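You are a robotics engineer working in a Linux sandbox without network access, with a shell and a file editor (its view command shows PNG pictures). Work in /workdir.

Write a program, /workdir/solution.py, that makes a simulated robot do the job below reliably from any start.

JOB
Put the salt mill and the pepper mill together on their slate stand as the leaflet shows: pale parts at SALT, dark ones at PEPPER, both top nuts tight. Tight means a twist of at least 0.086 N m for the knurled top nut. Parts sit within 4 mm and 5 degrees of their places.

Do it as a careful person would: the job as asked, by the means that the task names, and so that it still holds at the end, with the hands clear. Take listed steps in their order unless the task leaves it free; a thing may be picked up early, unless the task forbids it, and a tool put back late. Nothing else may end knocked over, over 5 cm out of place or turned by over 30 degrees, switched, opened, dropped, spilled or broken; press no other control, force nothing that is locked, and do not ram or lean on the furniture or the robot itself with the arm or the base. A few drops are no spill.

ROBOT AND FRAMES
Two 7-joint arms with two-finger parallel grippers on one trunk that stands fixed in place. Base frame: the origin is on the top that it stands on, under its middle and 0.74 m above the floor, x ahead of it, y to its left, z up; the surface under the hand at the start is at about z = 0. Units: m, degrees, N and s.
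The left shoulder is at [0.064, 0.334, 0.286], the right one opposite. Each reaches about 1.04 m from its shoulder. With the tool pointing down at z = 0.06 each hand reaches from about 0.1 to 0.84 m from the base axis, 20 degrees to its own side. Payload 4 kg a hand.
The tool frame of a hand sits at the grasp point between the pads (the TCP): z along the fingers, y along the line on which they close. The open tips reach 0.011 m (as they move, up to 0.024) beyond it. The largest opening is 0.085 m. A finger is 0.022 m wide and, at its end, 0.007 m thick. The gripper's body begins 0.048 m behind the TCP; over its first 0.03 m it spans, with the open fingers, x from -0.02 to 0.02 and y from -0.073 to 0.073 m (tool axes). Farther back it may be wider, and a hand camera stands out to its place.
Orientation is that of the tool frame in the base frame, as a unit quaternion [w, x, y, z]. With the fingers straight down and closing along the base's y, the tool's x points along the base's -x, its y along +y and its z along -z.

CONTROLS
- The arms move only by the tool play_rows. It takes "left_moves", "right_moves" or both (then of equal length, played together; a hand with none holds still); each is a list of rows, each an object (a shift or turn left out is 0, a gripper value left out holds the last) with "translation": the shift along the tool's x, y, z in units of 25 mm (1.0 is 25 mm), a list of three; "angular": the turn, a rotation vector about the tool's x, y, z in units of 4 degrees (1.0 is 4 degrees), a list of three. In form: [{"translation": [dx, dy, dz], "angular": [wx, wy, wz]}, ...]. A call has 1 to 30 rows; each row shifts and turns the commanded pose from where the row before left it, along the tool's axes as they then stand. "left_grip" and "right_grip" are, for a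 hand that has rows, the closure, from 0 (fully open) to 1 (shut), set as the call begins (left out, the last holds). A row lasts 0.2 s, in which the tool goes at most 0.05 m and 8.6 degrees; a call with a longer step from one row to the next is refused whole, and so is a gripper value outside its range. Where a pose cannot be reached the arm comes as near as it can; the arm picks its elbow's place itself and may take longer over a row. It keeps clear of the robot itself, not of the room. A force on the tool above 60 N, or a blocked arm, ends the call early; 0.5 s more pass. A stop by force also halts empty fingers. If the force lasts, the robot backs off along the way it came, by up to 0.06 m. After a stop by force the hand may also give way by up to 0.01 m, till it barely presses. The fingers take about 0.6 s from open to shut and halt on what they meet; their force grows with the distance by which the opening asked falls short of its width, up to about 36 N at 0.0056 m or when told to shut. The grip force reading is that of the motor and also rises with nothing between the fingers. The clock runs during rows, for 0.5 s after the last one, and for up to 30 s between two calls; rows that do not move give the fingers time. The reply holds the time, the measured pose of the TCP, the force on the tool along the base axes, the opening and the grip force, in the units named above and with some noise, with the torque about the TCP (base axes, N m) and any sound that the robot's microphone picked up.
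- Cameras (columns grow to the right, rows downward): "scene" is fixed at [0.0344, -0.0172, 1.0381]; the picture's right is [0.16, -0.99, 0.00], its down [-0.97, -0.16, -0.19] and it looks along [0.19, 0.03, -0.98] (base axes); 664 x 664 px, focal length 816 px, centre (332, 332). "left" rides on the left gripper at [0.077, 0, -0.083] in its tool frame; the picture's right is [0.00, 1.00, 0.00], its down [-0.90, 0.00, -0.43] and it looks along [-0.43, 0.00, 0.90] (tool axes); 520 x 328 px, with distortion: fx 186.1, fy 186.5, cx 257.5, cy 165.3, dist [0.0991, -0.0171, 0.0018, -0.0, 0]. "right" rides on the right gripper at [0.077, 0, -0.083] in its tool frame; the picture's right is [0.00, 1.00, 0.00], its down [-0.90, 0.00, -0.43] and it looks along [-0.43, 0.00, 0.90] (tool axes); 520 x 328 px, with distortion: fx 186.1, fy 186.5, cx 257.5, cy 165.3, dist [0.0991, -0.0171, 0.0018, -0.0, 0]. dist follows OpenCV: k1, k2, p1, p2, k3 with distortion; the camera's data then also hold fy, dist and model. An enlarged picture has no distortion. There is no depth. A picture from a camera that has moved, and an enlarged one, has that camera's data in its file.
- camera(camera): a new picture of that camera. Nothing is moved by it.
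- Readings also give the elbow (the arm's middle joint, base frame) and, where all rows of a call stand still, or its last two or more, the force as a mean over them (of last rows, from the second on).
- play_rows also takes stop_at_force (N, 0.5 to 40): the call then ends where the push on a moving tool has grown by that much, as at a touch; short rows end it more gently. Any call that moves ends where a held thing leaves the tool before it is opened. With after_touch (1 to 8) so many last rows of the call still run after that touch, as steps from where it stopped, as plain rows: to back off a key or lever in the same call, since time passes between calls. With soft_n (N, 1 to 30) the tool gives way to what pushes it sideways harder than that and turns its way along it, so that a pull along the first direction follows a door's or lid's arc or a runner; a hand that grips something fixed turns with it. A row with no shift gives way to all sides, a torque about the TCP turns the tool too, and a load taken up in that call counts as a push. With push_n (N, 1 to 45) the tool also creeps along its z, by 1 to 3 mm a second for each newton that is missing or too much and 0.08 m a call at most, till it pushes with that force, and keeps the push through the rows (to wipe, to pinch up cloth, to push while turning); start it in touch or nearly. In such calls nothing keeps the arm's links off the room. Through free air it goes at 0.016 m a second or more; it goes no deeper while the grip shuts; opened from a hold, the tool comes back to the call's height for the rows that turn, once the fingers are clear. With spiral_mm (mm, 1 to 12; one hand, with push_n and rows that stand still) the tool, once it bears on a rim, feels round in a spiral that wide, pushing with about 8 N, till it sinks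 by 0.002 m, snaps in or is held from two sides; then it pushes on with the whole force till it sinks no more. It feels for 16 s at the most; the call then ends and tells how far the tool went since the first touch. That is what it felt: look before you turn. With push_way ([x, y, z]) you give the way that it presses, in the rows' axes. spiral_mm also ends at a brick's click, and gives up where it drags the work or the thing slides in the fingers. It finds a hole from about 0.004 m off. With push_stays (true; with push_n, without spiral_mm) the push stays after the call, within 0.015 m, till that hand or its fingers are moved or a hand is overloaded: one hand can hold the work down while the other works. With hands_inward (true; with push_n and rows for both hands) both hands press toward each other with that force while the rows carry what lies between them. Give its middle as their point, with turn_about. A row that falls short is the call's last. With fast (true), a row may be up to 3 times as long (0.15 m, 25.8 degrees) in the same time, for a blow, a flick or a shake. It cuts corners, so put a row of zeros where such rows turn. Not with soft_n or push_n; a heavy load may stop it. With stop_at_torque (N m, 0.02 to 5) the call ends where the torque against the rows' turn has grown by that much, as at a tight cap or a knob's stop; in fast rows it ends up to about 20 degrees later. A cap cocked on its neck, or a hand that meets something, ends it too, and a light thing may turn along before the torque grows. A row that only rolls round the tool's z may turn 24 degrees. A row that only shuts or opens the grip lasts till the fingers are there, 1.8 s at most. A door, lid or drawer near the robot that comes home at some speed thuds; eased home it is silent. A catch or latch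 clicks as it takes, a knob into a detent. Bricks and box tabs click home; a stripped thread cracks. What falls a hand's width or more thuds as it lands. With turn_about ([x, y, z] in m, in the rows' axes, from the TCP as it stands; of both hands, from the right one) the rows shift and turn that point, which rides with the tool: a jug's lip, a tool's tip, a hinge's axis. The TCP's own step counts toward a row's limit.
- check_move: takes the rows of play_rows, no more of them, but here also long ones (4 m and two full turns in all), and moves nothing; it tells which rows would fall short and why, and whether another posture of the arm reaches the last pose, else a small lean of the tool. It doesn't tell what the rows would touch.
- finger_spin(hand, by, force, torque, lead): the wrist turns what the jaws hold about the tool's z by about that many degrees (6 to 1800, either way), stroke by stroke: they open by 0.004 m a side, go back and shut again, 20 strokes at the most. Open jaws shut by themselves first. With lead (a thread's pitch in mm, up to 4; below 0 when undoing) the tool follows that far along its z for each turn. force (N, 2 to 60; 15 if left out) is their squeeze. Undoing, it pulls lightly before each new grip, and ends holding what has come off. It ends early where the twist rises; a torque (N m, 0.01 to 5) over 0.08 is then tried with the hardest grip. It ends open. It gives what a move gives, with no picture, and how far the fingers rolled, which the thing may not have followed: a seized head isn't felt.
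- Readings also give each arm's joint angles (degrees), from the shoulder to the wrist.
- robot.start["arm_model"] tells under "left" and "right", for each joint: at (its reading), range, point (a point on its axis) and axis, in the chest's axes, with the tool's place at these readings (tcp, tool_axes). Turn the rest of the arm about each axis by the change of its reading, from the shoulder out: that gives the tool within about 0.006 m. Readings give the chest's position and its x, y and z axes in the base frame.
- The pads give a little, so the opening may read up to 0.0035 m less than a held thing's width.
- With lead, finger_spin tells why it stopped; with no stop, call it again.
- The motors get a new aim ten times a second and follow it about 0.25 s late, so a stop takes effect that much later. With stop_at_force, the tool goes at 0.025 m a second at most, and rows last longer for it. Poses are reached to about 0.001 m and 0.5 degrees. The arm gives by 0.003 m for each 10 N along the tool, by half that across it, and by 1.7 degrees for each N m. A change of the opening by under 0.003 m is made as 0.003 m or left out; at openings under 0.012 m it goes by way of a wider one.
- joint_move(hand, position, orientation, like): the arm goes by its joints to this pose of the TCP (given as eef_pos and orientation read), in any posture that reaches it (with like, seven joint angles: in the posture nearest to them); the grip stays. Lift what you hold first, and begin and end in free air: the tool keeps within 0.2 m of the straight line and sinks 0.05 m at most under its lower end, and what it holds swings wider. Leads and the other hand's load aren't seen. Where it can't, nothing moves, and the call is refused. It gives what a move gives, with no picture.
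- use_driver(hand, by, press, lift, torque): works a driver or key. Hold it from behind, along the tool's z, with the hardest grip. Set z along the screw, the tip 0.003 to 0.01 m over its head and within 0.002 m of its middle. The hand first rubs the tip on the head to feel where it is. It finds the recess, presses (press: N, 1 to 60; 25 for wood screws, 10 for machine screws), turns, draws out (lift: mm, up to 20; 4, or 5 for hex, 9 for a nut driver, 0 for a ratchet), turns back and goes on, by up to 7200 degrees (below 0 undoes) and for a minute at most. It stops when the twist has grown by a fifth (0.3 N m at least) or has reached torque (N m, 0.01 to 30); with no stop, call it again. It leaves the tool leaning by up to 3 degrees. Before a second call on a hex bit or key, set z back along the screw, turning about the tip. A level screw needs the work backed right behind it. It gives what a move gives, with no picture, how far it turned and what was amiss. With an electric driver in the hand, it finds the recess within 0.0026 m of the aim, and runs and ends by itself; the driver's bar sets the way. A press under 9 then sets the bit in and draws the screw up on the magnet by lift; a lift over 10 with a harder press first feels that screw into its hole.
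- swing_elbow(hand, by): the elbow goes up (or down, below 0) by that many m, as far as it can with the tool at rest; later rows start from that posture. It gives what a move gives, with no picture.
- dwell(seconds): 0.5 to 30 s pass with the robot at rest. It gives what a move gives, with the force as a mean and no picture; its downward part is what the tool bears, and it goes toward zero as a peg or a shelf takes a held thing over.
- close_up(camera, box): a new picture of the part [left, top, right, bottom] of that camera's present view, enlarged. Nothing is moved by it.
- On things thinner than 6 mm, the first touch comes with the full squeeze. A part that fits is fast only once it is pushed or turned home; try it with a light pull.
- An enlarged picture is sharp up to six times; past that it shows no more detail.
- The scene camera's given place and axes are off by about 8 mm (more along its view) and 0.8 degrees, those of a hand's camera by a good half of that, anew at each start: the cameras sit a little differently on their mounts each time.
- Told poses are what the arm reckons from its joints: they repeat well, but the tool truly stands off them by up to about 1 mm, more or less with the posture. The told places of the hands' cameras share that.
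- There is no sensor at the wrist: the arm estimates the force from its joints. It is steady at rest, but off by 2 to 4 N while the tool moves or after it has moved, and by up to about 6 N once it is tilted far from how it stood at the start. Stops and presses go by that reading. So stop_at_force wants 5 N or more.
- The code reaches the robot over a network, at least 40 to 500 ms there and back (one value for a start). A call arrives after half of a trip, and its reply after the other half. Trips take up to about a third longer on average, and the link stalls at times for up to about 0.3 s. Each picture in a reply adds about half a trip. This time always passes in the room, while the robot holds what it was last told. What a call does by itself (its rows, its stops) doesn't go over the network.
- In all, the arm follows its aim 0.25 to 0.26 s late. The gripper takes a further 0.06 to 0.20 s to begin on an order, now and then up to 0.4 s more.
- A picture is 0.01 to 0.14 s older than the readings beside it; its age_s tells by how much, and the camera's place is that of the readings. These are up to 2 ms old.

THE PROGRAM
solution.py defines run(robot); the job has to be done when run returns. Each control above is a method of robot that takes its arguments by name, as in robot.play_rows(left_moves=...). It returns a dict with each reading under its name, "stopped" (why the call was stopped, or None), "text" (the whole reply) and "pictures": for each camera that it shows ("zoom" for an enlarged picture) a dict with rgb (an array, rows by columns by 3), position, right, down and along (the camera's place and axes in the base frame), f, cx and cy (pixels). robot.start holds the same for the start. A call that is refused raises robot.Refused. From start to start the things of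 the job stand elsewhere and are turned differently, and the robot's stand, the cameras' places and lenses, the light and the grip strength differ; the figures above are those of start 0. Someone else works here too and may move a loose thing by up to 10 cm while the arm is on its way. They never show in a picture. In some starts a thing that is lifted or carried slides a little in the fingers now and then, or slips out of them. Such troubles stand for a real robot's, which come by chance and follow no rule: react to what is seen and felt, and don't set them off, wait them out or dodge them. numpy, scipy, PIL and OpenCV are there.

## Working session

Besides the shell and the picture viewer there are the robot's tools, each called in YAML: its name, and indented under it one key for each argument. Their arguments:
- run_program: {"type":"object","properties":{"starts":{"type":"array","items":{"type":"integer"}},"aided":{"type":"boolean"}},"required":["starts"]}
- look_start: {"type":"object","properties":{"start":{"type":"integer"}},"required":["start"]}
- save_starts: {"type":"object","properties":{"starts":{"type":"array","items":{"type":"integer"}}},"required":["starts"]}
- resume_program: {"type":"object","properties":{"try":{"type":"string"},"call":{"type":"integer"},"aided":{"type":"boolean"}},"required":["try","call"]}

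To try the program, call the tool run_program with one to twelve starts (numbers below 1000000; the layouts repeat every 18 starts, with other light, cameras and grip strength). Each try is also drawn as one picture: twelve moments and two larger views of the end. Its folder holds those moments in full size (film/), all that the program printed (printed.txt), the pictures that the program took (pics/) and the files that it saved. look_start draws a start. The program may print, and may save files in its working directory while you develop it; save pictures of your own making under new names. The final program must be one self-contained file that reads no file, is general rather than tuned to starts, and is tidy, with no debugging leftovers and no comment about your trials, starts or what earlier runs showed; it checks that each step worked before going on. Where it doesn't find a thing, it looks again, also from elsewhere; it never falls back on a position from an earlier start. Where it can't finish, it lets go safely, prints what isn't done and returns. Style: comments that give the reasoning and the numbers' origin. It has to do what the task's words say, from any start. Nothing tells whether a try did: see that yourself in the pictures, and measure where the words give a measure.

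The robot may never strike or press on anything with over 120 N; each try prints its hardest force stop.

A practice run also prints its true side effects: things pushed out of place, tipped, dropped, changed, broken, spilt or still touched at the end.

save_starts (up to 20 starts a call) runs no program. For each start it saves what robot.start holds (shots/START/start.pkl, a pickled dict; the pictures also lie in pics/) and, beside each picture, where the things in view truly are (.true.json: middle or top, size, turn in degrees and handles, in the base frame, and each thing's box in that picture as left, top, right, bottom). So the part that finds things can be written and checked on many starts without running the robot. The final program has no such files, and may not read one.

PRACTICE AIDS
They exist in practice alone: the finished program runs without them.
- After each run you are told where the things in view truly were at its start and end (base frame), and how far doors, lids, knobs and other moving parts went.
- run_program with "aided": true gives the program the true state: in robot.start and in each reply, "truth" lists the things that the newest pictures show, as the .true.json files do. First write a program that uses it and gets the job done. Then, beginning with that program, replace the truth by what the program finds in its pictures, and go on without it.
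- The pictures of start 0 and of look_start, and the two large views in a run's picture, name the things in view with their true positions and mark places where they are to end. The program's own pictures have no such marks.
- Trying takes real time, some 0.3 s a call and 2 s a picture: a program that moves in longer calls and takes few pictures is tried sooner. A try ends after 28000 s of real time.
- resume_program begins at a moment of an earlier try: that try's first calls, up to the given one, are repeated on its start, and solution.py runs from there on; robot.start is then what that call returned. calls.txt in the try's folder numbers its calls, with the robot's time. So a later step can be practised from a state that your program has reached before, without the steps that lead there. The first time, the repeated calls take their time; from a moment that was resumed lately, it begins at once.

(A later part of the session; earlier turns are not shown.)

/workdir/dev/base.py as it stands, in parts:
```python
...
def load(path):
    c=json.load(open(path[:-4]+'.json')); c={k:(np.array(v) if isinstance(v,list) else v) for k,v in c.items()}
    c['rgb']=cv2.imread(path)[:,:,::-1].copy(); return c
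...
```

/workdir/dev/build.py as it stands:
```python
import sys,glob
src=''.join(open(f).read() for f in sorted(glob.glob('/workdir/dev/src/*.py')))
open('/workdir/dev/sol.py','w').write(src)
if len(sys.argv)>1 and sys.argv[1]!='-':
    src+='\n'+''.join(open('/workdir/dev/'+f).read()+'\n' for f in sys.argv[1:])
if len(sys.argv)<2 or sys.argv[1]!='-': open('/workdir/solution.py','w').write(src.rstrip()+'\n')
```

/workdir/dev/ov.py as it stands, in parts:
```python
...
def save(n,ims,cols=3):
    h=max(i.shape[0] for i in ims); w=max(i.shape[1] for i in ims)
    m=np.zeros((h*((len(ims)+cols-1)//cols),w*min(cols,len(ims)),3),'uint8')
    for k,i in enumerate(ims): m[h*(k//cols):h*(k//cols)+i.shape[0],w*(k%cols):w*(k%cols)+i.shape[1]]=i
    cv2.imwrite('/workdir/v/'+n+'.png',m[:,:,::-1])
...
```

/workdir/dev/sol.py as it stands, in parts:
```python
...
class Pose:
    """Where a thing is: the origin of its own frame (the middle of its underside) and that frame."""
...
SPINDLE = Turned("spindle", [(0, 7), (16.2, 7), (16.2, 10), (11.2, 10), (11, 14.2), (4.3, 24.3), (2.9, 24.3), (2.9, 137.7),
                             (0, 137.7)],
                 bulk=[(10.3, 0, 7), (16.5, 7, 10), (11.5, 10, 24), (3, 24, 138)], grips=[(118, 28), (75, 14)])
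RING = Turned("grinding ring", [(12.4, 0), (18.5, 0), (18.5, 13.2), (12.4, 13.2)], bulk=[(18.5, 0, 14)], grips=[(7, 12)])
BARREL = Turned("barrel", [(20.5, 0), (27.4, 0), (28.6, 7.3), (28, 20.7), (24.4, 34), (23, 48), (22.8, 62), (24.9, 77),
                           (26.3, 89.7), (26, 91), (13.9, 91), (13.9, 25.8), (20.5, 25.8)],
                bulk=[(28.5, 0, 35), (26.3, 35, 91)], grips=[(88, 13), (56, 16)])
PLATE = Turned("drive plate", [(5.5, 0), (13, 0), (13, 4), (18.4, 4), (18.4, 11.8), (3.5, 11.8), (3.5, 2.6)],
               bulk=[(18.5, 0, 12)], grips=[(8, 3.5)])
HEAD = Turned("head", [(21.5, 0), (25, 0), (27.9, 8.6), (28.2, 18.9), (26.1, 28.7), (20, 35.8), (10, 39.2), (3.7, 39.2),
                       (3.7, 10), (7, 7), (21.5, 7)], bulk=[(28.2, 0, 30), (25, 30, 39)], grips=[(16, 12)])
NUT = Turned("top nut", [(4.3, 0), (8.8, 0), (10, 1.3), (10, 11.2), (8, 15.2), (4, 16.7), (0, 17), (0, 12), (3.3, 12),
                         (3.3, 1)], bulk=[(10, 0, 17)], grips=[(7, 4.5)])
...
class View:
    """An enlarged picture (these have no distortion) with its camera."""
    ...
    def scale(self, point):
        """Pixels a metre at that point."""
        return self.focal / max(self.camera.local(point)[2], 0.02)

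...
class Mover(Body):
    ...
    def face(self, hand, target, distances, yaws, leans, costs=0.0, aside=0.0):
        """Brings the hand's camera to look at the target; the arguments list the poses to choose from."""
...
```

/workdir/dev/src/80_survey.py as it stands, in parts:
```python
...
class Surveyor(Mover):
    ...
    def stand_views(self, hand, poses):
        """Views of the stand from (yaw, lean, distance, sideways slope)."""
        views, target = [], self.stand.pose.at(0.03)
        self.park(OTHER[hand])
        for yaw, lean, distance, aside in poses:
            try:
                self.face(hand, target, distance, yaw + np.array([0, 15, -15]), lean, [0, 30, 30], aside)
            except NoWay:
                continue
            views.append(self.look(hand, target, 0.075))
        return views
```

```bash
cd /workdir/dev; for f in aid.py t6.py t4.py fake.py f1.py f2.py o1.py ov.py mont.py pr.sh t5.py; do echo "#### $f"; cat $f; done
```

```text
#### aid.py
import pickle,time
np.set_printoptions(precision=2,suppress=True,linewidth=200)
SH={'spindle':SPINDLE,'ring':RING,'barrel':BARREL,'plate':PLATE,'head':HEAD,'nut':NUT}
def from_truth(s,truth):
    T={(t['name'],tuple(t['centre'])):t for t in truth}; s.things=[]; s.bounds=[Solid((0.2,0.46+0.1,0.5),(1,0.1,1))]
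    for t in T.values():
        c=np.array(t['centre']); n=t['name']; R=turn([0,0,np.radians(t['yaw']+90)])
        if n=='leaflet':
            R=R@turn([0,np.radians(20),0]); s.bounds.append(Solid(c+[-0.048,0,0]+R[:,0]*0.05,(0.05,1,0.142),R)); continue
        if 'slate' in n: th=s.stand=Thing(STAND,Pose(c*[1,1,0],R))
        elif 'block' in n: th=s.block=Thing(BLOCK,Pose(c*[1,1,0],R))
        else:
            sh=SH[n.split()[-1]]; a=UP
            if t['tilt']>5: a=turn(np.radians(t['tilt'])*heading(np.array(t.get('az',20)+90.)))@UP
            th=Thing(sh,Pose(c-a*sh.height/2 if t['tilt']>5 else c*[1,1,0],frame_about(a)))
        th.name=n; s.things.append(th)
def keep(s):
    s.shots=[]; look=s.look
    def look2(hand,target,radius):
        got=[]; r0=s.robot
        class R:
            def __getattr__(_,k): return getattr(r0,k)
            def close_up(_,**k): got.append(r0.close_up(**k)); return got[0]
        s.robot=R()
        try: v=look(hand,target,radius)
        finally: s.robot=r0
        s.shots.append(dict(tag=getattr(s,'tag',''),hand=hand,pic=got[0]['pictures']['zoom'],now={k:x for k,x in s.now.items() if k not in('pictures','arm_model','truth')},told=(v.told.origin,v.told.frame),screen=v.screen.astype('float16'),truth=got[0].get('truth'),target=target,err=s.errors[hand]))
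        return v
    s.look=look2
#### t6.py
def run(robot):
    s=Surveyor(robot); keep(s)
    try:
        for h in HANDS: s.line(h,s.aim[h].raised(0.37-s.aim[h].origin[2]),0.03)
        s.fence(True); s.tag='over'; V=s.overview(); print([len(v) for v in V.values()])
        t=[t for t in robot.start['truth'] if 'slate' in t['name']][0]; s.stand=Thing(STAND,Pose(np.array(t['centre'])*[1,1,0])); s.things=[s.stand]
        for h in HANDS[::-1]:
            s.tag='far'; vs=s.stand_views(h,[(180,0,.33,.6),(90,-10,.33,-.6),(0,-30,.33,.6),(-90,10,.34,-.6)]); print(h,len(vs))
        from_truth(s,robot.start['truth'])
        for h in HANDS:
            s.tag='near'; vs=s.stand_views(h,[(-135,20,.22,0),(135,25,.22,0),(45,-25,.2,0),(-45,0,.2,0)]); print(h,len(vs))
    except Trouble as e: print('TROUBLE',e)
    finally: pickle.dump(s.shots,open('shots.pkl','wb'))
#### t4.py
SEATS={SPINDLE:0.0285,RING:0.0385,BARREL:0.026,PLATE:0.113,HEAD:0.119,NUT:0.158}
LEANS={SPINDLE:(0,20,-20,35,-35,50,-50),RING:(40,-55,48,55),BARREL:(0,20,-20,40,-40),PLATE:(0,),HEAD:(0,20,-20),NUT:(0,)}
HOVER=0.06
def grasp_poses(part,grip,slant,support):
    waist,reach=grip
    frames=frame_about(part.pose.axis)@tool_frame(np.arange(0,360,15.),slant)
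    frames=frames[(np.abs(frames[:,2,1])<0.1)&(frames[:,2,2]<-0.45)]
    lean=np.arctan2(-frames[:,2,0],-frames[:,2,2])[:,None]; sign=np.where(lean<0,-1,1)
    side=np.cos(lean)*frames[:,:,0]-np.sin(lean)*frames[:,:,2]
    corner=part.pose.at(waist)+sign*side*np.maximum(0.011*(1-np.abs(lean)/np.radians(45)),-0.004)
    corner[:,2]=np.maximum(corner[:,2]-reach,support+0.0025)
    return corner-0.011*sign*frames[:,:,0]-fingertip(part.shape.width(waist))*frames[:,:,2],frames
class W(Mover):
    def seat(s,h,mill,shape): return Pose(s.stands[h].place(SOCKETS[mill]*[1,1,0]+SEATS[shape]*UP),s.stands[h].frame)
    def drop(s,shape): return 0.05 if shape is SPINDLE else 0.192-SEATS[shape]
    def goals(s,h,mill,shape,hold,angles=np.arange(0,360,15.)):
        return [s.seat(h,mill,shape).raised(s.drop(shape)).spun(a).carrying(hold.inverse()) for a in angles]
    def plan(s,part,mill):
        sh=part.shape
        for h in sorted(HANDS,key=lambda h:length(s.arms[h].shoulder-part.pose.origin)):
            for slant in LEANS[sh]:
                for grip in sh.grips:
                    op=min(sh.width(grip[0])+0.024,0.085)
                    tcps,frames=grasp_poses(part,grip,slant,0)
                    if not len(tcps): continue
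                    o=s.options(h,s.space(h,op,alone=True),tcps+HOVER*UP,frames,0,HOVER)
                    if not o: continue
                    hold=o[0].pose.raised(-HOVER).seeing(part.pose)
                    if s.options(h,s.space(h,op,part,hold,alone=True),*stacked(s.goals(h,mill,sh,hold)),0,s.drop(sh),s.space(h,op,part,alone=True)): return h,grip,slant,op
        raise Trouble('no grasp')
    def pick(s,part,mill):
        h,grip,slant,op=s.plan(part,mill); sh=part.shape
        s.park(OTHER[h]); s.grip(h,op); sp=s.space(h); tcps,frames=grasp_poses(part,grip,slant,0)
        o=s.travel(s.options(h,sp,tcps+HOVER*UP,frames,0,HOVER),sp)
        s.tag=part.name+' table'; v=s.look(h,part.middle(),max(sh.radius,sh.height/2)+0.01); z=s.stands[h].origin[2]
        p,m,share=fit([v],sh,part.pose.raised(z),on_table(0.008))
        print('pick',part.name,h,slant,grip,(p.origin-part.pose.origin)*1e3,round(m,2),round(share,2))
        part.pose=p; tcps,frames=grasp_poses(part,grip,slant,z); G=Pose(tcps[o.index],frames[o.index])
        s.line(h,G.raised(HOVER)); st=s.line(h,G,0.01,stop_at_force=12,rest=2)
        st2=s.grip(h,0); T=s.pose(h); hold=T.seeing(part.pose); hold.origin=hold.origin*[1,0,1]
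        print('  grip',st,st2,s.opening(h),s.force(h),(T.origin-G.origin)*1e3)
        st=s.line(h,G.raised(0.04),0.01)
        if st: raise Trouble(st)
        return h,hold,op
    def check(s,h,part,hold):
        sh=part.shape; T=s.pose(h); P=T.carrying(hold); s.tag=part.name+' held'
        v=s.look(h,P.at(sh.height/2),max(sh.radius,sh.height/2)+0.01); x,y,z=T.frame.T
        p,m,share=fit([v],sh,P,shifts(x*0.004,z*0.004,y*0.001)+twists(y*4,x*1),pivot=(T.origin-P.origin)@P.axis)
        n=T.seeing(p); print('  held',(n.origin-hold.origin)*1e3,np.degrees(turn_between(hold.frame,n.frame)),round(m,2),round(share,2))
        return n
    def foot(s,h,part,hold):
        o=OTHER[h]; P=s.pose(h).carrying(hold); part.pose=P
        yaws,leans,d=(a.ravel() for a in np.meshgrid(np.arange(0,360,15.),[70,60,50,42],[.17,.22]))
        op=s.face(o,P.at(0.008),d,yaws,leans,(70-leans)*4+d*300); print('  view',yaws[op.index],leans[op.index],d[op.index])
        total=0
        for a in (0,30):
            if a: s.line(h,P.spun(a).carrying(hold.inverse()),rest=2)
            Q=s.pose(h).carrying(hold); s.tag='foot'; v=s.look(o,Q.at(0.015),0.025)
            p,m,share=fit([v],SPINDLE,Q,anywhere(0.004)+twists([1,0,0],[0,1,0]))
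            sc=np.array([np.mean((lambda off,cr:cr*np.exp(-off**2/2/1.2**2))(*Trace(v,FOOT,p.spun(t),0.0005).nearest_edges(4))) for t in range(90)]); total=total+sc
            print('  foot',(p.origin-Q.origin)*1e3,round(m,2),sc.argmax(),sc.max().round(2),np.median(sc).round(2))
        s.park(o)
        return hold.spun(total.argmax())
def cal(s):
    s.stands={}; s.tag='stand'
    for h in HANDS:
        s.park(OTHER[h]); s.park(h); views=[]; st=s.stand.pose.place([0,0,0.03])
        for yaw,lean,d,a in [(180,0,.25,.6),(135,-10,.2,0),(90,0,.28,-.6),(45,-25,.22,0),(0,-25,.25,.6),(-45,0,.22,0),(-90,-10,.24,-.6),(-135,10,.3,0)]:
            try: s.face(h,st,d,yaw,lean,aside=a)
            except Trouble as e: print(h,yaw,e); continue
            views.append(s.look(h,st,0.075))
        s.errors[h],s.stands[h],n=calibrate(views,s.stand.pose,np.zeros(6),0.02)
        print(h,n,s.errors[h][:3]*1e3,np.degrees(s.errors[h][3:]),(s.stands[h].origin-s.stand.pose.origin)*1e3,azimuth(s.stands[h].frame[:,0]).round(2))
def run(robot):
    s=W(robot); from_truth(s,robot.start['truth']); keep(s); s.stands={}
    try:
        cal(s); done=[]
        for sh in SEATS:
            for mill in SOCKETS:
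                other='pepper' if mill=='salt' else 'salt'
                part=max([t for t in s.things if t.shape is sh and t not in done and other not in t.name],key=lambda t:t.pose.origin[1])
                h,hold,op=s.pick(part,mill); angles=np.arange(0,360,15.)
                if sh is SPINDLE:
                    s.carry(h,s.space(h,op,part,hold),[g.raised(0.07) for g in s.goals(h,mill,sh,hold)])
                    hold=s.foot(h,part,hold); angles=np.arange(0,360,90.)
                k=s.carry(h,s.space(h,op,part,hold),s.goals(h,mill,sh,hold,angles),s.drop(sh),s.space(h,op,part))
                seen=s.check(h,part,hold)
                if sh is SPINDLE:
                    s.tag='socket'; v=s.look(h,s.seat(h,mill,sh).origin,0.04); p,m,share=fit([v],STAND,s.stands[h],on_table(0.002)); print('  socket',(p.origin-s.stands[h].origin)*1e3,round(m,2))
                G=s.goals(h,mill,sh,hold,angles)[k]; E=G.raised(-s.drop(sh))
                st=s.line(h,E.raised(-0.003),0.005,stop_at_force=7)
                print('  down',st,(s.pose(h).origin-E.origin)*1e3,s.force(h),'call',s.now['clock'])
                if s.pose(h).origin[2]-E.origin[2]>0.004 and sh is not NUT:
                    way=(s.pose(h).frame.T@-UP).tolist()
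                    st=s.play(h,[{}]*3,push_n=10,spiral_mm=3,push_way=way); print('  spiral',st,(s.pose(h).origin-E.origin)*1e3,s.now['text'][:300])
                if sh is NUT:
                    for _ in range(2):
                        st=s.call(h,'finger_spin',hand=h,by=1800,force=15,torque=0.13,lead=1.0); print('  spin',st,(s.pose(h).origin-E.origin)*1e3,s.now['text'][:400])
                s.grip(h,op); T=s.aim[h]; s.line(h,T.raised(s.drop(sh)+0.01))
                part.pose=s.seat(h,mill,sh); done.append(part); s.tag=part.name+' seated'
                v=s.look(h,part.middle(),max(sh.radius,sh.height/2)+0.015); p,m,share=fit([v],sh,part.pose,anywhere(0.005)+twists([3,0,0],[0,3,0]))
                print('  seated',(p.origin-part.pose.origin)*1e3,angle_between(p.axis,UP).round(1),round(m,2))
    except Trouble as e: print('TROUBLE',e)
    finally: pickle.dump((s.shots,s.errors,{h:(p.origin,p.frame) for h,p in s.stands.items()}),open('shots.pkl','wb'))
#### fake.py
"kinematic stand-in for planning tests"
from sol import *
import pickle,json,glob
class Fake:
    class Refused(Exception): pass
    def __init__(s,n):
        s.start=pickle.load(open(f'/workdir/shots/{n}/start.pkl','rb'))
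        s.start['truth']=[t for f in glob.glob(f'/workdir/shots/{n}/pics/*.true.json') for t in json.load(open(f))['things']]
        s.now={k:v for k,v in s.start.items() if k not in('pictures','arm_model')}; s.A={h:Arm(s.start,h) for h in HANDS}; s.calls=0; s.aim={}
        for h in HANDS:
            w,x,y,z=s.now[h+'_orientation']; s.aim[h]=Pose(s.now[h+'_eef_pos'],Rotation.from_quat([x,y,z,w]).as_matrix())
    def put(s,h,q,P):
        q,m=s.A[h].track(q,P.origin,P.frame,5); q=q[0]
        if m[0]>0.002 or s.A[h].slack(q)<0: print('FAKE miss',m,q.round())
        x,y,z,w=Rotation.from_matrix(P.frame).as_quat(); s.aim[h]=P
        s.now={**s.now,h+'_joint angles':list(q),h+'_eef_pos':list(P.origin),h+'_orientation':[w,x,y,z]}
    def joint_move(s,hand,position,orientation,like):
        w,x,y,z=orientation; s.calls+=1; d=np.abs(np.array(like)-s.now[hand+'_joint angles']).max()
        s.put(hand,np.array(like),Pose(position,Rotation.from_quat([x,y,z,w]).as_matrix())); s.now['clock']+=max(2,d/20); return s.now
    def play_rows(s,**k):
        s.calls+=1
        for h in HANDS:
            for r in k.get(h+'_moves',[]):
                t,a=np.array(r.get('translation',[0,0,0]))*.025,np.array(r.get('angular',[0,0,0]))*4
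                assert length(t)<=0.05 and (length(a)<=8.6 or length(a[:2])<1e-6 and abs(a[2])<=24),(t,a)
                s.put(h,np.array(s.now[h+'_joint angles']),s.aim[h].carrying(Pose(t,turn(np.radians(a))))); s.now['clock']+=.2
            if h+'_grip' in k: s.now={**s.now,h+'_opening':0.085*(1-k[h+'_grip'])}
        return s.now
    def close_up(s,camera,box):
        c=dict(s.start['pictures'][camera]); c['rgb']=c['rgb'][:40,:60]; return {'pictures':{'zoom':c}}
#### f1.py
from fake import *
import time,sys,os
os.chdir('/tmp')
src=open('/workdir/solution.py').read().replace("calibrate(views,s.stand.pose,np.zeros(6),0.02)","np.zeros(6),s.stand.pose,0").replace("def fit(views, shape, pose,","def fit(views,shape,pose,*a,**k): return pose,1,1\ndef fit0(views, shape, pose,").replace("sc=np.array([np.mean(","sc=np.array([0 and np.mean(")
Fake.finger_spin=lambda s,**k:s.now
for n in map(int,sys.argv[1:]):
    g={}; out=[]; g['print']=lambda *a:out.append(' '.join(map(str,a))); exec(src,g)
    r=Fake(n); t=time.time(); g['run'](r); print(n,r.calls,round(r.now['clock']),round(time.time()-t),[o[:38] for o in out if o[:4]in('TROU','pick')][-12 if len(sys.argv)<3 else -2:])
#### f2.py
from fake import *
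import time,sys,os
os.chdir('/tmp'); src=open('/workdir/solution.py').read()
for n in map(int,sys.argv[1:]):
    g={}; out=[]; g['print']=lambda *a:out.append(' '.join(map(str,a))); exec(src,g)
    r=Fake(n); t=time.time(); g['run'](r); print(n,r.calls,round(r.now['clock']),round(time.time()-t),out)
#### o1.py
from sol import *
import pickle,ov
def overlay(v,items,s=2,gamma=0.6,col=(0,255,0),sp=None):
    im=np.exp(v.tones[...,0]); rg,gb=v.tones[...,1],v.tones[...,2]
    g=v.tones[...,0]-(rg-gb)/4; rgb=np.exp(np.dstack([g+rg,g,g-gb]))-12
    im=cv2.resize((255*np.clip(rgb/255.,0,1)**gamma).astype('uint8'),None,fx=s,fy=s,interpolation=cv2.INTER_CUBIC)
    for it in items:
        shape,pose=it[:2]
        pts,_=shape.contour(pose.local(v.camera.origin),(sp or 7)/s/v.scale(pose.origin))
        if not len(pts): continue
        P=pose.place(pts); P=P[v.shows(P)]
        for u in (v.project(P)+0.5)*s-0.5: cv2.circle(im,(int(round(u[0]*8)),int(round(u[1]*8))),5,it[2] if len(it)>2 else col,-1,cv2.LINE_AA,3)
    return im
if __name__=='__main__':
  for run in ('009_start7','010_start12','007_start1','008_start7'):
    try: S=pickle.load(open(f'../runs/{run}/shots.pkl','rb'))
    except Exception as e: print(run,e); continue
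    print(run,[(i,s[0],s[1]) for i,s in enumerate(S) if s[0]!='stand'])
  st=pickle.load(open('../shots/0/start.pkl','rb')); print(st['arm_model']['left']['range']); print(st.keys())
#### ov.py
from base import *
def circ(c,r,n=40):
    a=np.linspace(0,2*np.pi,n+1); return np.array(c)+r*np.stack([np.cos(a),np.sin(a),0*a],1)
def boxl(lo,hi):
    out=[]
    for z in (lo[2],hi[2]): out.append([[lo[0],lo[1],z],[hi[0],lo[1],z],[hi[0],hi[1],z],[lo[0],hi[1],z],[lo[0],lo[1],z]])
    for x in (lo[0],hi[0]):
        for y in (lo[1],hi[1]): out.append([[x,y,lo[2]],[x,y,hi[2]]])
    return out
def draw(c,lines,s=3,crop=None,gamma=0.7,col=(0,255,0)):
    im=cv2.resize((255*(c['rgb']/255.)**gamma).astype('uint8'),None,fx=s,fy=s,interpolation=cv2.INTER_CUBIC)
    for l in lines:
        l=np.array(l,float); l=np.concatenate([np.linspace(a,b,6) for a,b in zip(l[:-1],l[1:])])
        if ((l-c['position'])@c['along']).min()<0.02: continue
        cv2.polylines(im,[np.round(((project(c,l)+0.5)*s-0.5)*8).astype('int32')],False,col,1,cv2.LINE_AA,3)
    if crop is not None:
        u=project(c,[crop[0]])[0]*s; im=cv2.getRectSubPix(im,(crop[1],crop[1]),(float(u[0]),float(u[1])))
    return im
def save(n,ims,cols=3):
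    h=max(i.shape[0] for i in ims); w=max(i.shape[1] for i in ims)
    m=np.zeros((h*((len(ims)+cols-1)//cols),w*min(cols,len(ims)),3),'uint8')
    for k,i in enumerate(ims): m[h*(k//cols):h*(k//cols)+i.shape[0],w*(k%cols):w*(k%cols)+i.shape[1]]=i
    cv2.imwrite('/workdir/v/'+n+'.png',m[:,:,::-1])
def truefix(path):
    "scene camera corrected on the true boxes' middles"
    from scipy.optimize import least_squares
    c=load(path); T=[t for t in json.load(open(path[:-4]+'.true.json'))['things'] if t['size'][2]<0.02 and t['size'][0]<0.05]
    P=np.array([t['centre'] for t in T]); U=np.array([[(t['box'][0]+t['box'][2])/2,(t['box'][1]+t['box'][3])/2] for t in T])
    def mod(x):
        d=dict(c); d['position']=c['position']+x[:3]
        for k in('right','down','along'): d[k]=rv(x[3:])@c[k]
        return d
    r=least_squares(lambda x:np.r_[(project(mod(x),P)-U).ravel(),x[:3]/0.006*0.5,x[3:]/0.01*0.5],np.zeros(6),loss='soft_l1')
    return mod(r.x)
def ray(c,u):
    d=np.array(c['along'])+(u[0]-c['cx'])/c['f']*np.array(c['right'])+(u[1]-c['cy'])/c['f']*np.array(c['down']); return d
def onplane(c,u,z=0):
    d=ray(c,u); return c['position']+d*(z-c['position'][2])/d[2]
#### mont.py
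import sys,glob
from PIL import Image,ImageDraw
import numpy as np
out,cols=sys.argv[1],int(sys.argv[2]); fs=sys.argv[3:]
gain=1.0; sc=1.0
while fs[0][:2] in('g=','s='):
    if fs[0][0]=='g': gain=float(fs[0][2:])
    else: sc=float(fs[0][2:])
    fs=fs[1:]
ims=[Image.open(f).convert('RGB') for f in fs]
ims=[i.resize((int(i.width*sc),int(i.height*sc)),Image.LANCZOS) for i in ims]
w=max(i.width for i in ims);h=max(i.height for i in ims)
m=Image.new('RGB',(w*cols,h*((len(ims)+cols-1)//cols)))
for k,(i,f) in enumerate(zip(ims,fs)):
    i=Image.fromarray(np.clip(np.array(i)*gain,0,255).astype('uint8'))
    ImageDraw.Draw(i).text((3,3),f.split('/')[-1][:-4],fill=(0,255,0))
    m.paste(i,(w*(k%cols),h*(k//cols)))
m.save(out)
#### pr.sh
grep -vE '^(left|right)_|^ri|^le$' runs/$1*/printed.txt | sed 's/the commanded pose now lies.*tool got//; s/the force on the tool changed by as much as was asked/TOUCH/; s/stopped in row//' | cut -c1-${2:-170}
#### t5.py
def run(robot):
    s=Body.__new__(Body); s.robot=robot; s.now=robot.start; s.aim={h:s.pose(h) for h in HANDS}; h='right'
    T=s.pose(h); T=Pose(T.origin,tool_frame(azimuth(T.frame[:,0]))); E=T.raised(-0.05); print(s.joints(h))
    way=-np.sign(s.joints(h)[-1]+1e-9)
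    for dx,dy,yaw in [(0,0,-30),(.8,0,-40),(0,-.8,-20),(-1.3,0,-30),(.9,.9,-45),(0,1.8,-30),(-1.4,-1.4,-30),(0,0,-30)]:
        G=E.moved(np.array([dx,dy,0])/1e3).spun(yaw)
        s.line(h,G.raised(0.012)); st=s.line(h,G.raised(-0.002),0.002,stop_at_force=6); z0=s.pose(h).origin[2]-E.origin[2]; out=[]
        if z0>0.004:
            st=s.play(h,[{'angular':[0,0,3.4/4]}]*30,push_n=6,stop_at_torque=0.12)
            d=E.seeing(s.pose(h)); out+=[st and st[:40],(s.pose(h).origin-G.origin)*1e3,azimuth(d.frame[:,0]).round(),s.force(h),s.now['right_ft_torque'][2]]
            if s.pose(h).origin[2]-E.origin[2]<0.0055:
                s.line(h,s.aim[h].spun(-4)); s.line(h,Pose(G.raised(-0.002).origin,s.aim[h].frame),0.002,stop_at_force=8); out+=[(s.pose(h).origin-G.origin)*1e3]
        print(dx,dy,yaw,round(z0*1e3,1),*out,s.now['clock'])
        st=s.line(h,s.aim[h].raised(0.014),0.003,stop_at_force=20)
        if st: print('lift',st[:60])
```

```bash
cd /workdir/dev; python3 - <<'E'
p='src/80_survey.py'; s=open(p).read()
s=s.replace("""        for yaw, lean, distance, aside in poses:
            try:
                self.face(hand, target, distance, yaw + np.array([0, 15, -15]), lean, [0, 30, 30], aside)
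""","""        yaws, leans = np.meshgrid([0, 15, -15, 30, -30], [0, 12, -12, 25])
        for yaw, lean, distance, aside in poses:
            try:
                self.face(hand, target, distance, yaw + yaws, lean + leans, 2 * np.abs(yaws) + 3 * np.abs(leans), aside)
""")
open(p,'w').write(s)
E
python3 build.py aid.py t6.py; python3 f2.py 0 1 2 3 4 5
```

```text
0 91 181 4 ['[6, 6]', 'right 4', 'left 4', 'left 4', 'right 4']
1 79 157 2 ['[6, 6]', 'right 4', 'left 4', 'left 4', 'right 4']
2 91 180 6 ['[6, 6]', 'right 4', 'left 4', 'left 4', 'right 4']
3 81 161 2 ['[6, 6]', 'right 4', 'left 4', 'left 4', 'right 4']
4 81 160 3 ['[6, 6]', 'right 4', 'left 4', 'left 4', 'right 4']
5 89 177 5 ['[6, 6]', 'right 4', 'left 4', 'left 4', 'right 4']
```

run_program:
  starts: [0,1,2,3,4,5,6,7,8,14]
  aided: true

```text
start 0: the program ran to its end; ended at 238 s after 116 calls; force stops 0; side effects: none; picture: runs/016_start0/film.png
truly, at the start (base frame, m): mill spindle middle [0.464, -0.028, 0.046], turned 83.0 degrees; salt grinding ring middle [0.315, -0.239, 0.007], turned -28.0 degrees; salt mill barrel middle [0.235, 0.261, 0.046], turned -121.0 degrees; drive plate middle [0.263, 0.164, 0.006], turned 172.0 degrees; salt mill head middle [0.406, -0.207, 0.02], turned -28.0 degrees; mill spindle middle [0.051, 0.109, 0.069], turned 74.0 degrees; pepper grinding ring middle [0.097, 0.003, 0.007], turned -3.0 degrees; pepper mill barrel middle [0.202, -0.241, 0.046], turned 94.0 degrees; drive plate middle [0.324, -0.161, 0.006], turned 89.0 degrees; pepper mill head middle [0.375, 0.216, 0.02], turned -66.0 degrees; knurled top nut middle [0.277, -0.012, 0.009], turned 66.0 degrees; knurled top nut middle [0.156, -0.179, 0.009], turned 15.0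 degrees; leaflet middle [0.571, 0.041, 0.133], turned -87.0 degrees; spindle block middle [0.369, -0.008, 0.009], turned -99.0 degrees; slate mill stand middle [0.198, -0.04, 0.018], turned -90.0 degrees
truly, at the end (base frame, m): mill spindle middle [0.464, -0.028, 0.046], turned 83.0 degrees; salt mill barrel middle [0.235, 0.261, 0.046], turned -121.0 degrees; drive plate middle [0.263, 0.164, 0.006], turned 172.0 degrees; salt mill head middle [0.406, -0.207, 0.02], turned -28.0 degrees; mill spindle middle [0.051, 0.109, 0.069], turned 74.0 degrees; pepper grinding ring middle [0.097, 0.003, 0.007], turned -3.0 degrees; pepper mill barrel middle [0.202, -0.241, 0.046], turned 94.0 degrees; pepper mill head middle [0.375, 0.216, 0.02], turned -66.0 degrees; knurled top nut middle [0.277, -0.012, 0.009], turned 66.0 degrees; knurled top nut middle [0.156, -0.179, 0.009], turned 15.0 degrees; slate mill stand middle [0.198, -0.04, 0.018], turned -90.0 degrees; spindle block middle [0.369, -0.008, 0.009], turned -99.0 degrees; leaflet middle [0.571, 0.041, 0.133], turned -87.0 degrees
[6, 6]
right 4
left 4
left 4
right 4

start 1: the program ran to its end; ended at 238 s after 106 calls; force stops 0; side effects: none; picture: runs/016_start1/film.png
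truly, at the start (base frame, m): mill spindle middle [0.48, 0.162, 0.069], turned 157.0 degrees; salt grinding ring middle [0.093, -0.034, 0.007], turned 49.0 degrees; salt mill barrel middle [0.37, 0.295, 0.046], turned -96.0 degrees; drive plate middle [0.416, 0.121, 0.006], turned -145.0 degrees; salt mill head middle [0.459, -0.214, 0.02], turned 160.0 degrees; mill spindle middle [0.203, 0.267, 0.069], turned 178.0 degrees; pepper grinding ring middle [0.107, 0.044, 0.007], turned 44.0 degrees; pepper mill barrel middle [0.271, -0.206, 0.046], turned 155.0 degrees; drive plate middle [0.094, -0.17, 0.006], turned -79.0 degrees; pepper mill head middle [0.311, 0.192, 0.02], turned 79.0 degrees; knurled top nut middle [0.119, 0.119, 0.009], turned -137.0 degrees; knurled top nut middle [0.384, -0.084, 0.009], turned 176.0 degrees; spindle block middle [0.373, 0.01, 0.009], turned -90.0 degrees; slate mill stand middle [0.248, 0.01, 0.018], turned -90.0 degrees; leaflet middle [0.626, -0.041, 0.133], turned -90.0 degrees
truly, at the end (base frame, m): mill spindle middle [0.48, 0.162, 0.069], turned 157.0 degrees; salt grinding ring middle [0.093, -0.034, 0.007], turned 49.0 degrees; salt mill barrel middle [0.37, 0.295, 0.046], turned -96.0 degrees; drive plate middle [0.416, 0.121, 0.006], turned -145.0 degrees; salt mill head middle [0.459, -0.214, 0.02], turned 160.0 degrees; mill spindle middle [0.203, 0.267, 0.069], turned 178.0 degrees; pepper grinding ring middle [0.107, 0.044, 0.007], turned 44.0 degrees; pepper mill barrel middle [0.271, -0.206, 0.046], turned 155.0 degrees; drive plate middle [0.094, -0.17, 0.006], turned -79.0 degrees; pepper mill head middle [0.311, 0.192, 0.02], turned 79.0 degrees; knurled top nut middle [0.119, 0.119, 0.009], turned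 -137.0 degrees; knurled top nut middle [0.384, -0.084, 0.009], turned 176.0 degrees; slate mill stand middle [0.248, 0.01, 0.018], turned -90.0 degrees; spindle block middle [0.373, 0.01, 0.009], turned -90.0 degrees; leaflet middle [0.626, -0.041, 0.133], turned -90.0 degrees
[6, 6]
right 4
left 4
left 4
right 4

start 2: the program ran to its end; ended at 253 s after 121 calls; force stops 0; side effects: none; picture: runs/016_start2/film.png
truly, at the start (base frame, m): mill spindle middle [0.329, -0.228, 0.069], turned 8.0 degrees; salt grinding ring middle [0.045, -0.212, 0.007], turned 99.0 degrees; salt mill barrel middle [0.252, 0.095, 0.046], turned 106.0 degrees; drive plate middle [0.154, 0.001, 0.006], turned 54.0 degrees; salt mill head middle [0.244, -0.334, 0.02], turned 71.0 degrees; mill spindle middle [0.449, -0.111, 0.069], turned 166.0 degrees; pepper grinding ring middle [0.194, 0.221, 0.007], turned -117.0 degrees; pepper mill barrel middle [0.443, -0.246, 0.046], turned -15.0 degrees; drive plate middle [0.146, -0.163, 0.006], turned -119.0 degrees; pepper mill head middle [0.383, 0.201, 0.02], turned 64.0 degrees; knurled top nut middle [0.393, 0.113, 0.009], turned 54.0 degrees; knurled top nut middle [0.221, -0.238, 0.009], turned 68.0 degrees; leaflet middle [0.608, -0.099, 0.133], turned -86.0 degrees; spindle block middle [0.373, -0.09, 0.009], turned -90.0 degrees; slate mill stand middle [0.248, -0.09, 0.018], turned -90.0 degrees
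truly, at the end (base frame, m): mill spindle middle [0.329, -0.228, 0.069], turned 8.0 degrees; salt grinding ring middle [0.045, -0.212, 0.007], turned 99.0 degrees; salt mill barrel middle [0.252, 0.095, 0.046], turned 106.0 degrees; drive plate middle [0.154, 0.001, 0.006], turned 54.0 degrees; salt mill head middle [0.244, -0.334, 0.02], turned 71.0 degrees; mill spindle middle [0.449, -0.111, 0.069], turned 166.0 degrees; pepper grinding ring middle [0.194, 0.221, 0.007], turned -117.0 degrees; drive plate middle [0.146, -0.163, 0.006], turned -119.0 degrees; pepper mill head middle [0.383, 0.201, 0.02], turned 64.0 degrees; knurled top nut middle [0.393, 0.113, 0.009], turned 54.0 degrees; knurled top nut middle [0.221, -0.238, 0.009], turned 68.0 degrees; slate mill stand middle [0.248, -0.09, 0.018], turned -90.0 degrees; spindle block middle [0.373, -0.09, 0.009], turned -90.0 degrees; leaflet middle [0.608, -0.099, 0.133], turned -86.0 degrees
[6, 6]
right 4
left 4
left 4
right 4

start 3: the program ran to its end; ended at 218 s after 112 calls; force stops 0; side effects: none; picture: runs/016_start3/film.png
truly, at the start (base frame, m): mill spindle middle [0.451, -0.121, 0.069], turned 25.0 degrees; salt grinding ring middle [0.116, 0.0, 0.007], turned -150.0 degrees; salt mill barrel middle [0.403, 0.269, 0.046], turned -106.0 degrees; drive plate middle [0.267, 0.189, 0.006], turned -168.0 degrees; salt mill head middle [0.305, -0.242, 0.02], turned 89.0 degrees; mill spindle middle [0.103, -0.174, 0.069], turned 76.0 degrees; pepper grinding ring middle [0.172, 0.201, 0.007], turned -26.0 degrees; pepper mill barrel middle [0.337, -0.163, 0.046], turned -81.0 degrees; drive plate middle [0.247, -0.166, 0.006], turned 60.0 degrees; pepper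 mill head middle [0.196, 0.322, 0.02], turned -163.0 degrees; knurled top nut middle [0.415, 0.17, 0.009], turned 105.0 degrees; knurled top nut middle [0.362, -0.091, 0.009], turned 74.0 degrees; spindle block middle [0.373, 0.01, 0.009], turned -90.0 degrees; leaflet middle [0.597, 0.069, 0.133], turned -87.0 degrees; slate mill stand middle [0.248, 0.01, 0.018], turned -90.0 degrees
truly, at the end (base frame, m): salt grinding ring middle [0.116, 0.0, 0.007], turned -150.0 degrees; salt mill barrel middle [0.403, 0.269, 0.046], turned -106.0 degrees; drive plate middle [0.267, 0.189, 0.006], turned -168.0 degrees; salt mill head middle [0.305, -0.242, 0.02], turned 89.0 degrees; mill spindle middle [0.103, -0.174, 0.069], turned 76.0 degrees; pepper grinding ring middle [0.172, 0.201, 0.007], turned -26.0 degrees; pepper mill barrel middle [0.337, -0.163, 0.046], turned -81.0 degrees; drive plate middle [0.247, -0.166, 0.006], turned 60.0 degrees; pepper mill head middle [0.196, 0.322, 0.02], turned -163.0 degrees; knurled top nut middle [0.415, 0.17, 0.009], turned 105.0 degrees; knurled top nut middle [0.362, -0.091, 0.009], turned 74.0 degrees; slate mill stand middle [0.248, 0.01, 0.018], turned -90.0 degrees; spindle block middle [0.373, 0.01, 0.009], turned -90.0 degrees; leaflet middle [0.597, 0.069, 0.133], turned -87.0 degrees
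[6, 6]
right 4
left 4
left 4
right 4

start 4: the program ran to its end; ended at 225 s after 107 calls; force stops 0; side effects: none; picture: runs/016_start4/film.png
truly, at the start (base frame, m): mill spindle middle [0.175, 0.321, 0.069], turned 168.0 degrees; salt grinding ring middle [0.164, -0.206, 0.007], turned -122.0 degrees; salt mill barrel middle [0.353, 0.322, 0.046], turned -135.0 degrees; drive plate middle [0.28, 0.175, 0.006], turned -112.0 degrees; salt mill head middle [0.455, 0.0, 0.02], turned 25.0 degrees; mill spindle middle [0.348, -0.108, 0.069], turned -27.0 degrees; pepper grinding ring middle [0.132, 0.114, 0.007], turned 154.0 degrees; pepper mill barrel middle [0.085, -0.189, 0.046], turned 20.0 degrees; drive plate middle [0.095, 0.012, 0.006], turned 92.0 degrees; pepper mill head middle [0.429, 0.172, 0.02], turned -23.0 degrees; knurled top nut middle [0.222, 0.148, 0.009], turned 73.0 degrees; knurled top nut middle [0.142, -0.012, 0.009], turned -14.0 degrees; spindle block middle [0.373, 0.01, 0.009], turned -90.0 degrees; slate mill stand middle [0.248, 0.01, 0.018], turned -90.0 degrees; leaflet middle [0.618, 0.022, 0.133], turned -87.0 degrees
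truly, at the end (base frame, m): mill spindle middle [0.175, 0.321, 0.069], turned 168.0 degrees; salt grinding ring middle [0.164, -0.206, 0.007], turned -122.0 degrees; salt mill barrel middle [0.353, 0.322, 0.046], turned -135.0 degrees; drive plate middle [0.28, 0.175, 0.006], turned -112.0 degrees; salt mill head middle [0.455, 0.0, 0.02], turned 25.0 degrees; pepper grinding ring middle [0.132, 0.114, 0.007], turned 154.0 degrees; pepper mill barrel middle [0.085, -0.189, 0.046], turned 20.0 degrees; drive plate middle [0.095, 0.012, 0.006], turned 92.0 degrees; pepper mill head middle [0.429, 0.172, 0.02], turned -23.0 degrees; knurled top nut middle [0.222, 0.148, 0.009], turned 73.0 degrees; knurled top nut middle [0.142, -0.012, 0.009], turned -14.0 degrees; slate mill stand middle [0.248, 0.01, 0.018], turned -90.0 degrees; spindle block middle [0.373, 0.01, 0.009], turned -90.0 degrees; leaflet middle [0.618, 0.022, 0.133], turned -87.0 degrees
[6, 6]
right 4
left 4
left 4
right 4

start 5: the program ran to its end; ended at 218 s after 117 calls; force stops 0; side effects: none; picture: runs/016_start5/film.png
truly, at the start (base frame, m): mill spindle middle [0.237, 0.104, 0.069], turned -66.0 degrees; salt grinding ring middle [0.293, -0.156, 0.007], turned -72.0 degrees; salt mill barrel middle [0.386, -0.172, 0.046], turned -136.0 degrees; drive plate middle [0.107, -0.009, 0.006], turned -119.0 degrees; salt mill head middle [0.185, -0.197, 0.02], turned -10.0 degrees; mill spindle middle [0.398, 0.11, 0.069], turned -92.0 degrees; pepper grinding ring middle [0.129, 0.201, 0.007], turned -103.0 degrees; pepper mill barrel middle [0.061, -0.195, 0.046], turned 117.0 degrees; drive plate middle [0.076, -0.091, 0.006], turned 32.0 degrees;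 pepper mill head middle [0.217, 0.205, 0.02], turned 37.0 degrees; knurled top nut middle [0.406, 0.015, 0.009], turned -134.0 degrees; knurled top nut middle [0.275, -0.239, 0.009], turned 13.0 degrees; leaflet middle [0.569, -0.065, 0.133], turned -89.0 degrees; spindle block middle [0.323, -0.04, 0.009], turned -90.0 degrees; slate mill stand middle [0.198, -0.04, 0.018], turned -90.0 degrees
truly, at the end (base frame, m): mill spindle middle [0.237, 0.104, 0.069], turned -66.0 degrees; salt grinding ring middle [0.293, -0.156, 0.007], turned -72.0 degrees; salt mill barrel middle [0.386, -0.172, 0.046], turned -136.0 degrees; drive plate middle [0.107, -0.009, 0.006], turned -119.0 degrees; salt mill head middle [0.185, -0.197, 0.02], turned -10.0 degrees; mill spindle middle [0.398, 0.11, 0.069], turned -92.0 degrees; pepper grinding ring middle [0.129, 0.201, 0.007], turned -103.0 degrees; pepper mill barrel middle [0.061, -0.195, 0.046], turned 117.0 degrees; drive plate middle [0.076, -0.091, 0.006], turned 32.0 degrees; pepper mill head middle [0.217, 0.205, 0.02], turned 37.0 degrees; knurled top nut middle [0.406, 0.015, 0.009], turned -134.0 degrees; knurled top nut middle [0.275, -0.239, 0.009], turned 13.0 degrees; slate mill stand middle [0.198, -0.04, 0.018], turned -90.0 degrees; spindle block middle [0.323, -0.04, 0.009], turned -90.0 degrees; leaflet middle [0.569, -0.065, 0.133], turned -89.0 degrees
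[6, 6]
right 4
left 4
left 4
right 4

start 6: the program ran to its end; ended at 184 s after 104 calls; force stops 0; side effects: none; picture: runs/016_start6/film.png
truly, at the start (base frame, m): mill spindle middle [0.42, 0.14, 0.069], turned 24.0 degrees; salt grinding ring middle [0.042, -0.163, 0.007], turned -36.0 degrees; salt mill barrel middle [0.228, 0.299, 0.046], turned -116.0 degrees; drive plate middle [0.466, 0.008, 0.006], turned -3.0 degrees; salt mill head middle [0.12, -0.102, 0.02], turned 9.0 degrees; mill spindle middle [0.071, 0.087, 0.069], turned 116.0 degrees; pepper grinding ring middle [0.108, 0.019, 0.007], turned -67.0 degrees; pepper mill barrel middle [0.411, -0.199, 0.046], turned -74.0 degrees; drive plate middle [0.224, -0.198, 0.006], turned 68.0 degrees; pepper mill head middle [0.398, 0.269, 0.02], turned -40.0 degrees; knurled top nut middle [0.328, 0.299, 0.009], turned 33.0 degrees; knurled top nut middle [0.32, -0.123, 0.009], turned -7.0 degrees; leaflet middle [0.618, 0.008, 0.133], turned -87.0 degrees; spindle block middle [0.373, 0.01, 0.009], turned -90.0 degrees; slate mill stand middle [0.248, 0.01, 0.018], turned -90.0 degrees
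truly, at the end (base frame, m): mill spindle middle [0.42, 0.14, 0.069], turned 24.0 degrees; salt grinding ring middle [0.042, -0.163, 0.007], turned -36.0 degrees; salt mill barrel middle [0.228, 0.299, 0.046], turned -116.0 degrees; drive plate middle [0.466, 0.008, 0.006], turned -3.0 degrees; salt mill head middle [0.12, -0.102, 0.02], turned 9.0 degrees; mill spindle middle [0.071, 0.087, 0.069], turned 116.0 degrees; pepper grinding ring middle [0.108, 0.019, 0.007], turned -67.0 degrees; pepper mill barrel middle [0.411, -0.199, 0.046], turned -74.0 degrees; drive plate middle [0.224, -0.198, 0.006], turned 68.0 degrees; pepper mill head middle [0.398, 0.269, 0.02], turned -40.0 degrees; knurled top nut middle [0.328, 0.299, 0.009], turned 33.0 degrees; slate mill stand middle [0.248, 0.01, 0.018], turned -90.0 degrees; spindle block middle [0.373, 0.01, 0.009], turned -90.0 degrees; leaflet middle [0.618, 0.008, 0.133], turned -87.0 degrees
[6, 6]
right 4
left 4
left 4
right 4

start 7: the program ran to its end; ended at 214 s after 113 calls; force stops 0; side effects: none; picture: runs/016_start7/film.png
truly, at the start (base frame, m): mill spindle middle [0.203, -0.218, 0.069], turned 10.0 degrees; salt grinding ring middle [0.344, -0.156, 0.007], turned 31.0 degrees; salt mill barrel middle [0.258, 0.114, 0.046], turned -151.0 degrees; drive plate middle [0.434, 0.283, 0.006], turned -108.0 degrees; salt mill head middle [0.309, -0.25, 0.02], turned 81.0 degrees; mill spindle middle [0.114, -0.227, 0.069], turned 66.0 degrees; pepper grinding ring middle [0.353, 0.139, 0.007], turned -109.0 degrees; pepper mill barrel middle [0.436, -0.178, 0.046], turned 74.0 degrees; drive plate middle [0.129, -0.06, 0.006], turned 0.0 degrees; pepper mill head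 middle [0.193, 0.214, 0.02], turned -143.0 degrees; knurled top nut middle [0.36, 0.085, 0.009], turned 25.0 degrees; knurled top nut middle [0.41, -0.24, 0.009], turned 177.0 degrees; spindle block middle [0.373, -0.04, 0.009], turned -90.0 degrees; slate mill stand middle [0.248, -0.04, 0.018], turned -90.0 degrees; leaflet middle [0.615, 0.005, 0.133], turned -87.0 degrees
truly, at the end (base frame, m): mill spindle middle [0.203, -0.218, 0.069], turned 10.0 degrees; salt grinding ring middle [0.344, -0.156, 0.007], turned 31.0 degrees; salt mill barrel middle [0.258, 0.114, 0.046], turned -151.0 degrees; drive plate middle [0.434, 0.283, 0.006], turned -108.0 degrees; salt mill head middle [0.309, -0.25, 0.02], turned 81.0 degrees; mill spindle middle [0.114, -0.227, 0.069], turned 66.0 degrees; pepper grinding ring middle [0.353, 0.139, 0.007], turned -109.0 degrees; pepper mill barrel middle [0.436, -0.178, 0.046], turned 74.0 degrees; drive plate middle [0.129, -0.06, 0.006], turned 0.0 degrees; pepper mill head middle [0.193, 0.214, 0.02], turned -143.0 degrees; knurled top nut middle [0.36, 0.085, 0.009], turned 25.0 degrees; knurled top nut middle [0.41, -0.24, 0.009], turned 177.0 degrees; slate mill stand middle [0.248, -0.04, 0.018], turned -90.0 degrees; spindle block middle [0.373, -0.04, 0.009], turned -90.0 degrees; leaflet middle [0.615, 0.005, 0.133], turned -87.0 degrees
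[6, 6]
right 4
left 4
left 4
right 4

start 8: the program ran to its end; ended at 210 s after 104 calls; force stops 0; side effects: none; picture: runs/016_start8/film.png
truly, at the start (base frame, m): mill spindle middle [0.443, -0.223, 0.069], turned -119.0 degrees; salt grinding ring middle [0.253, -0.138, 0.007], turned 88.0 degrees; salt mill barrel middle [0.46, -0.084, 0.046], turned 117.0 degrees; drive plate middle [0.25, 0.248, 0.006], turned -7.0 degrees; salt mill head middle [0.305, -0.228, 0.02], turned -92.0 degrees; mill spindle middle [0.119, 0.161, 0.069], turned -1.0 degrees; pepper grinding ring middle [0.087, -0.049, 0.007], turned -145.0 degrees; pepper mill barrel middle [0.108, 0.038, 0.046], turned -77.0 degrees; drive plate middle [0.322, -0.154, 0.006], turned -77.0 degrees; pepper mill head middle [0.457, 0.276, 0.02], turned -52.0 degrees; knurled top nut middle [0.334, 0.142, 0.009], turned -169.0 degrees; knurled top nut middle [0.142, -0.099, 0.009], turned 147.0 degrees; leaflet middle [0.612, 0.001, 0.133], turned -90.0 degrees; spindle block middle [0.373, 0.01, 0.009], turned -90.0 degrees; slate mill stand middle [0.248, 0.01, 0.018], turned -90.0 degrees
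truly, at the end (base frame, m): mill spindle middle [0.443, -0.223, 0.069], turned -119.0 degrees; salt grinding ring middle [0.253, -0.138, 0.007], turned 88.0 degrees; salt mill barrel middle [0.46, -0.084, 0.046], turned 117.0 degrees; drive plate middle [0.25, 0.248, 0.006], turned -7.0 degrees; salt mill head middle [0.305, -0.228, 0.02], turned -92.0 degrees; mill spindle middle [0.119, 0.161, 0.069], turned -1.0 degrees; pepper grinding ring middle [0.087, -0.049, 0.007], turned -145.0 degrees; pepper mill barrel middle [0.108, 0.038, 0.046], turned -77.0 degrees; drive plate middle [0.322, -0.154, 0.006], turned -77.0 degrees; pepper mill head middle [0.457, 0.276, 0.02], turned -52.0 degrees; knurled top nut middle [0.334, 0.142, 0.009], turned -169.0 degrees; knurled top nut middle [0.142, -0.099, 0.009], turned 147.0 degrees; slate mill stand middle [0.248, 0.01, 0.018], turned -90.0 degrees; spindle block middle [0.373, 0.01, 0.009], turned -90.0 degrees; leaflet middle [0.612, 0.001, 0.133], turned -90.0 degrees
[6, 6]
right 4
left 4
left 4
right 4

start 14: the program ran to its end; ended at 217 s after 112 calls; force stops 0; side effects: none; picture: runs/016_start14/film.png
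truly, at the start (base frame, m): mill spindle middle [0.52, -0.108, 0.045], turned -89.0 degrees; salt grinding ring middle [0.358, -0.223, 0.007], turned -79.0 degrees; salt mill barrel middle [0.411, 0.154, 0.046], turned -83.0 degrees; drive plate middle [0.217, 0.197, 0.006], turned -82.0 degrees; salt mill head middle [0.247, -0.19, 0.02], turned -117.0 degrees; mill spindle middle [0.34, -0.105, 0.069], turned -56.0 degrees; pepper grinding ring middle [0.086, 0.052, 0.007], turned -61.0 degrees; pepper mill barrel middle [0.474, 0.059, 0.046], turned -57.0 degrees; drive plate middle [0.439, -0.154, 0.006], turned 149.0 degrees; pepper mill head middle [0.135, 0.175, 0.02], turned -81.0 degrees; knurled top nut middle [0.292, 0.172, 0.009], turned 97.0 degrees; knurled top nut middle [0.434, -0.013, 0.009], turned 68.0 degrees; spindle block middle [0.373, 0.01, 0.009], turned -90.0 degrees; slate mill stand middle [0.248, 0.01, 0.018], turned -90.0 degrees; leaflet middle [0.627, 0.01, 0.133], turned -90.0 degrees
truly, at the end (base frame, m): mill spindle middle [0.52, -0.108, 0.045], turned -89.0 degrees; salt grinding ring middle [0.358, -0.223, 0.007], turned -79.0 degrees; salt mill barrel middle [0.411, 0.154, 0.046], turned -83.0 degrees; drive plate middle [0.217, 0.197, 0.006], turned -82.0 degrees; salt mill head middle [0.247, -0.19, 0.02], turned -117.0 degrees; pepper grinding ring middle [0.086, 0.052, 0.007], turned -61.0 degrees; pepper mill barrel middle [0.474, 0.059, 0.046], turned -57.0 degrees; drive plate middle [0.439, -0.154, 0.006], turned 149.0 degrees; pepper mill head middle [0.135, 0.175, 0.02], turned -81.0 degrees; knurled top nut middle [0.292, 0.172, 0.009], turned 97.0 degrees; knurled top nut middle [0.434, -0.013, 0.009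], turned 68.0 degrees; slate mill stand middle [0.248, 0.01, 0.018], turned -90.0 degrees; spindle block middle [0.373, 0.01, 0.009], turned -90.0 degrees; leaflet middle [0.627, 0.01, 0.133], turned -90.0 degrees
[6, 6]
right 4
left 4
left 4
right 4
```

```bash
cd /workdir/dev; cat > d0.py <<'E'
from sol import *
import pickle,ov,json,glob
from o1 import overlay
np.set_printoptions(precision=2,suppress=True,linewidth=200)
SH={'spindle':SPINDLE,'ring':RING,'barrel':BARREL,'plate':PLATE,'head':HEAD,'nut':NUT}
def shots(run):
    return pickle.load(open(glob.glob(f'/workdir/runs/{run}/shots.pkl')[0],'rb'))
def view(d,err=None):
    v=View(d['pic'],d['err'] if err is None else err,Pose(*d['told'])); v.screen=d['screen'].astype('float32'); v.hand=d['hand']; v.tag=d['tag']; v.rgb=d['pic']['rgb']; return v
def truth(n):
    T={(t['name'],tuple(t['centre'])):t for f in glob.glob(f'/workdir/shots/{n%18}/pics/*.true.json') for t in json.load(open(f))['things']}
    return list(T.values())
if __name__=='__main__':
    S=shots('016_start0'); V=[view(d) for d in S if d['tag']=='over']
    print([v.size for v in V],[round(v.scale(d['target'])) for v,d in zip(V,S)])
    ims=[]
    for v in V:
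        im=(255*(v.rgb/255.)**0.7).astype('uint8'); im[np.isfinite(v.screen)]//=2; ims.append(im)
    ov.save('m',ims,3)
E
python3 d0.py; ls -la ../runs/016_start0
```

```text
[array([520, 327]), array([520, 327]), array([520, 327]), array([520, 327]), array([520, 327]), array([520, 327]), array([520, 327]), array([520, 327]), array([520, 327]), array([520, 327]), array([520, 327]), array([520, 327])] [1035, 1035, 1035, 1036, 1035, 1035, 1035, 1036, 1035, 1035, 1036, 1035]
total 24500
drwxr-xr-x  4 agent agent     4096 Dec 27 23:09 .
drwxr-xr-x 27 agent agent     4096 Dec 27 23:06 ..
-rw-r--r--  1 agent agent     2442 Jan  1  1970 calls.txt
drwxr-xr-x  2 agent agent     4096 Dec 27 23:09 film
-rw-r--r--  1 agent agent  1065989 Jan  1  1970 film.png
drwxr-xr-x  2 agent agent     4096 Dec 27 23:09 pics
-rw-r--r--  1 agent agent       37 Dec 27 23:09 printed.txt
-rw-r--r--  1 agent agent 23933764 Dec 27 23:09 shots.pkl
-rw-r--r--  1 agent agent    54210 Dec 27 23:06 solution.py
```

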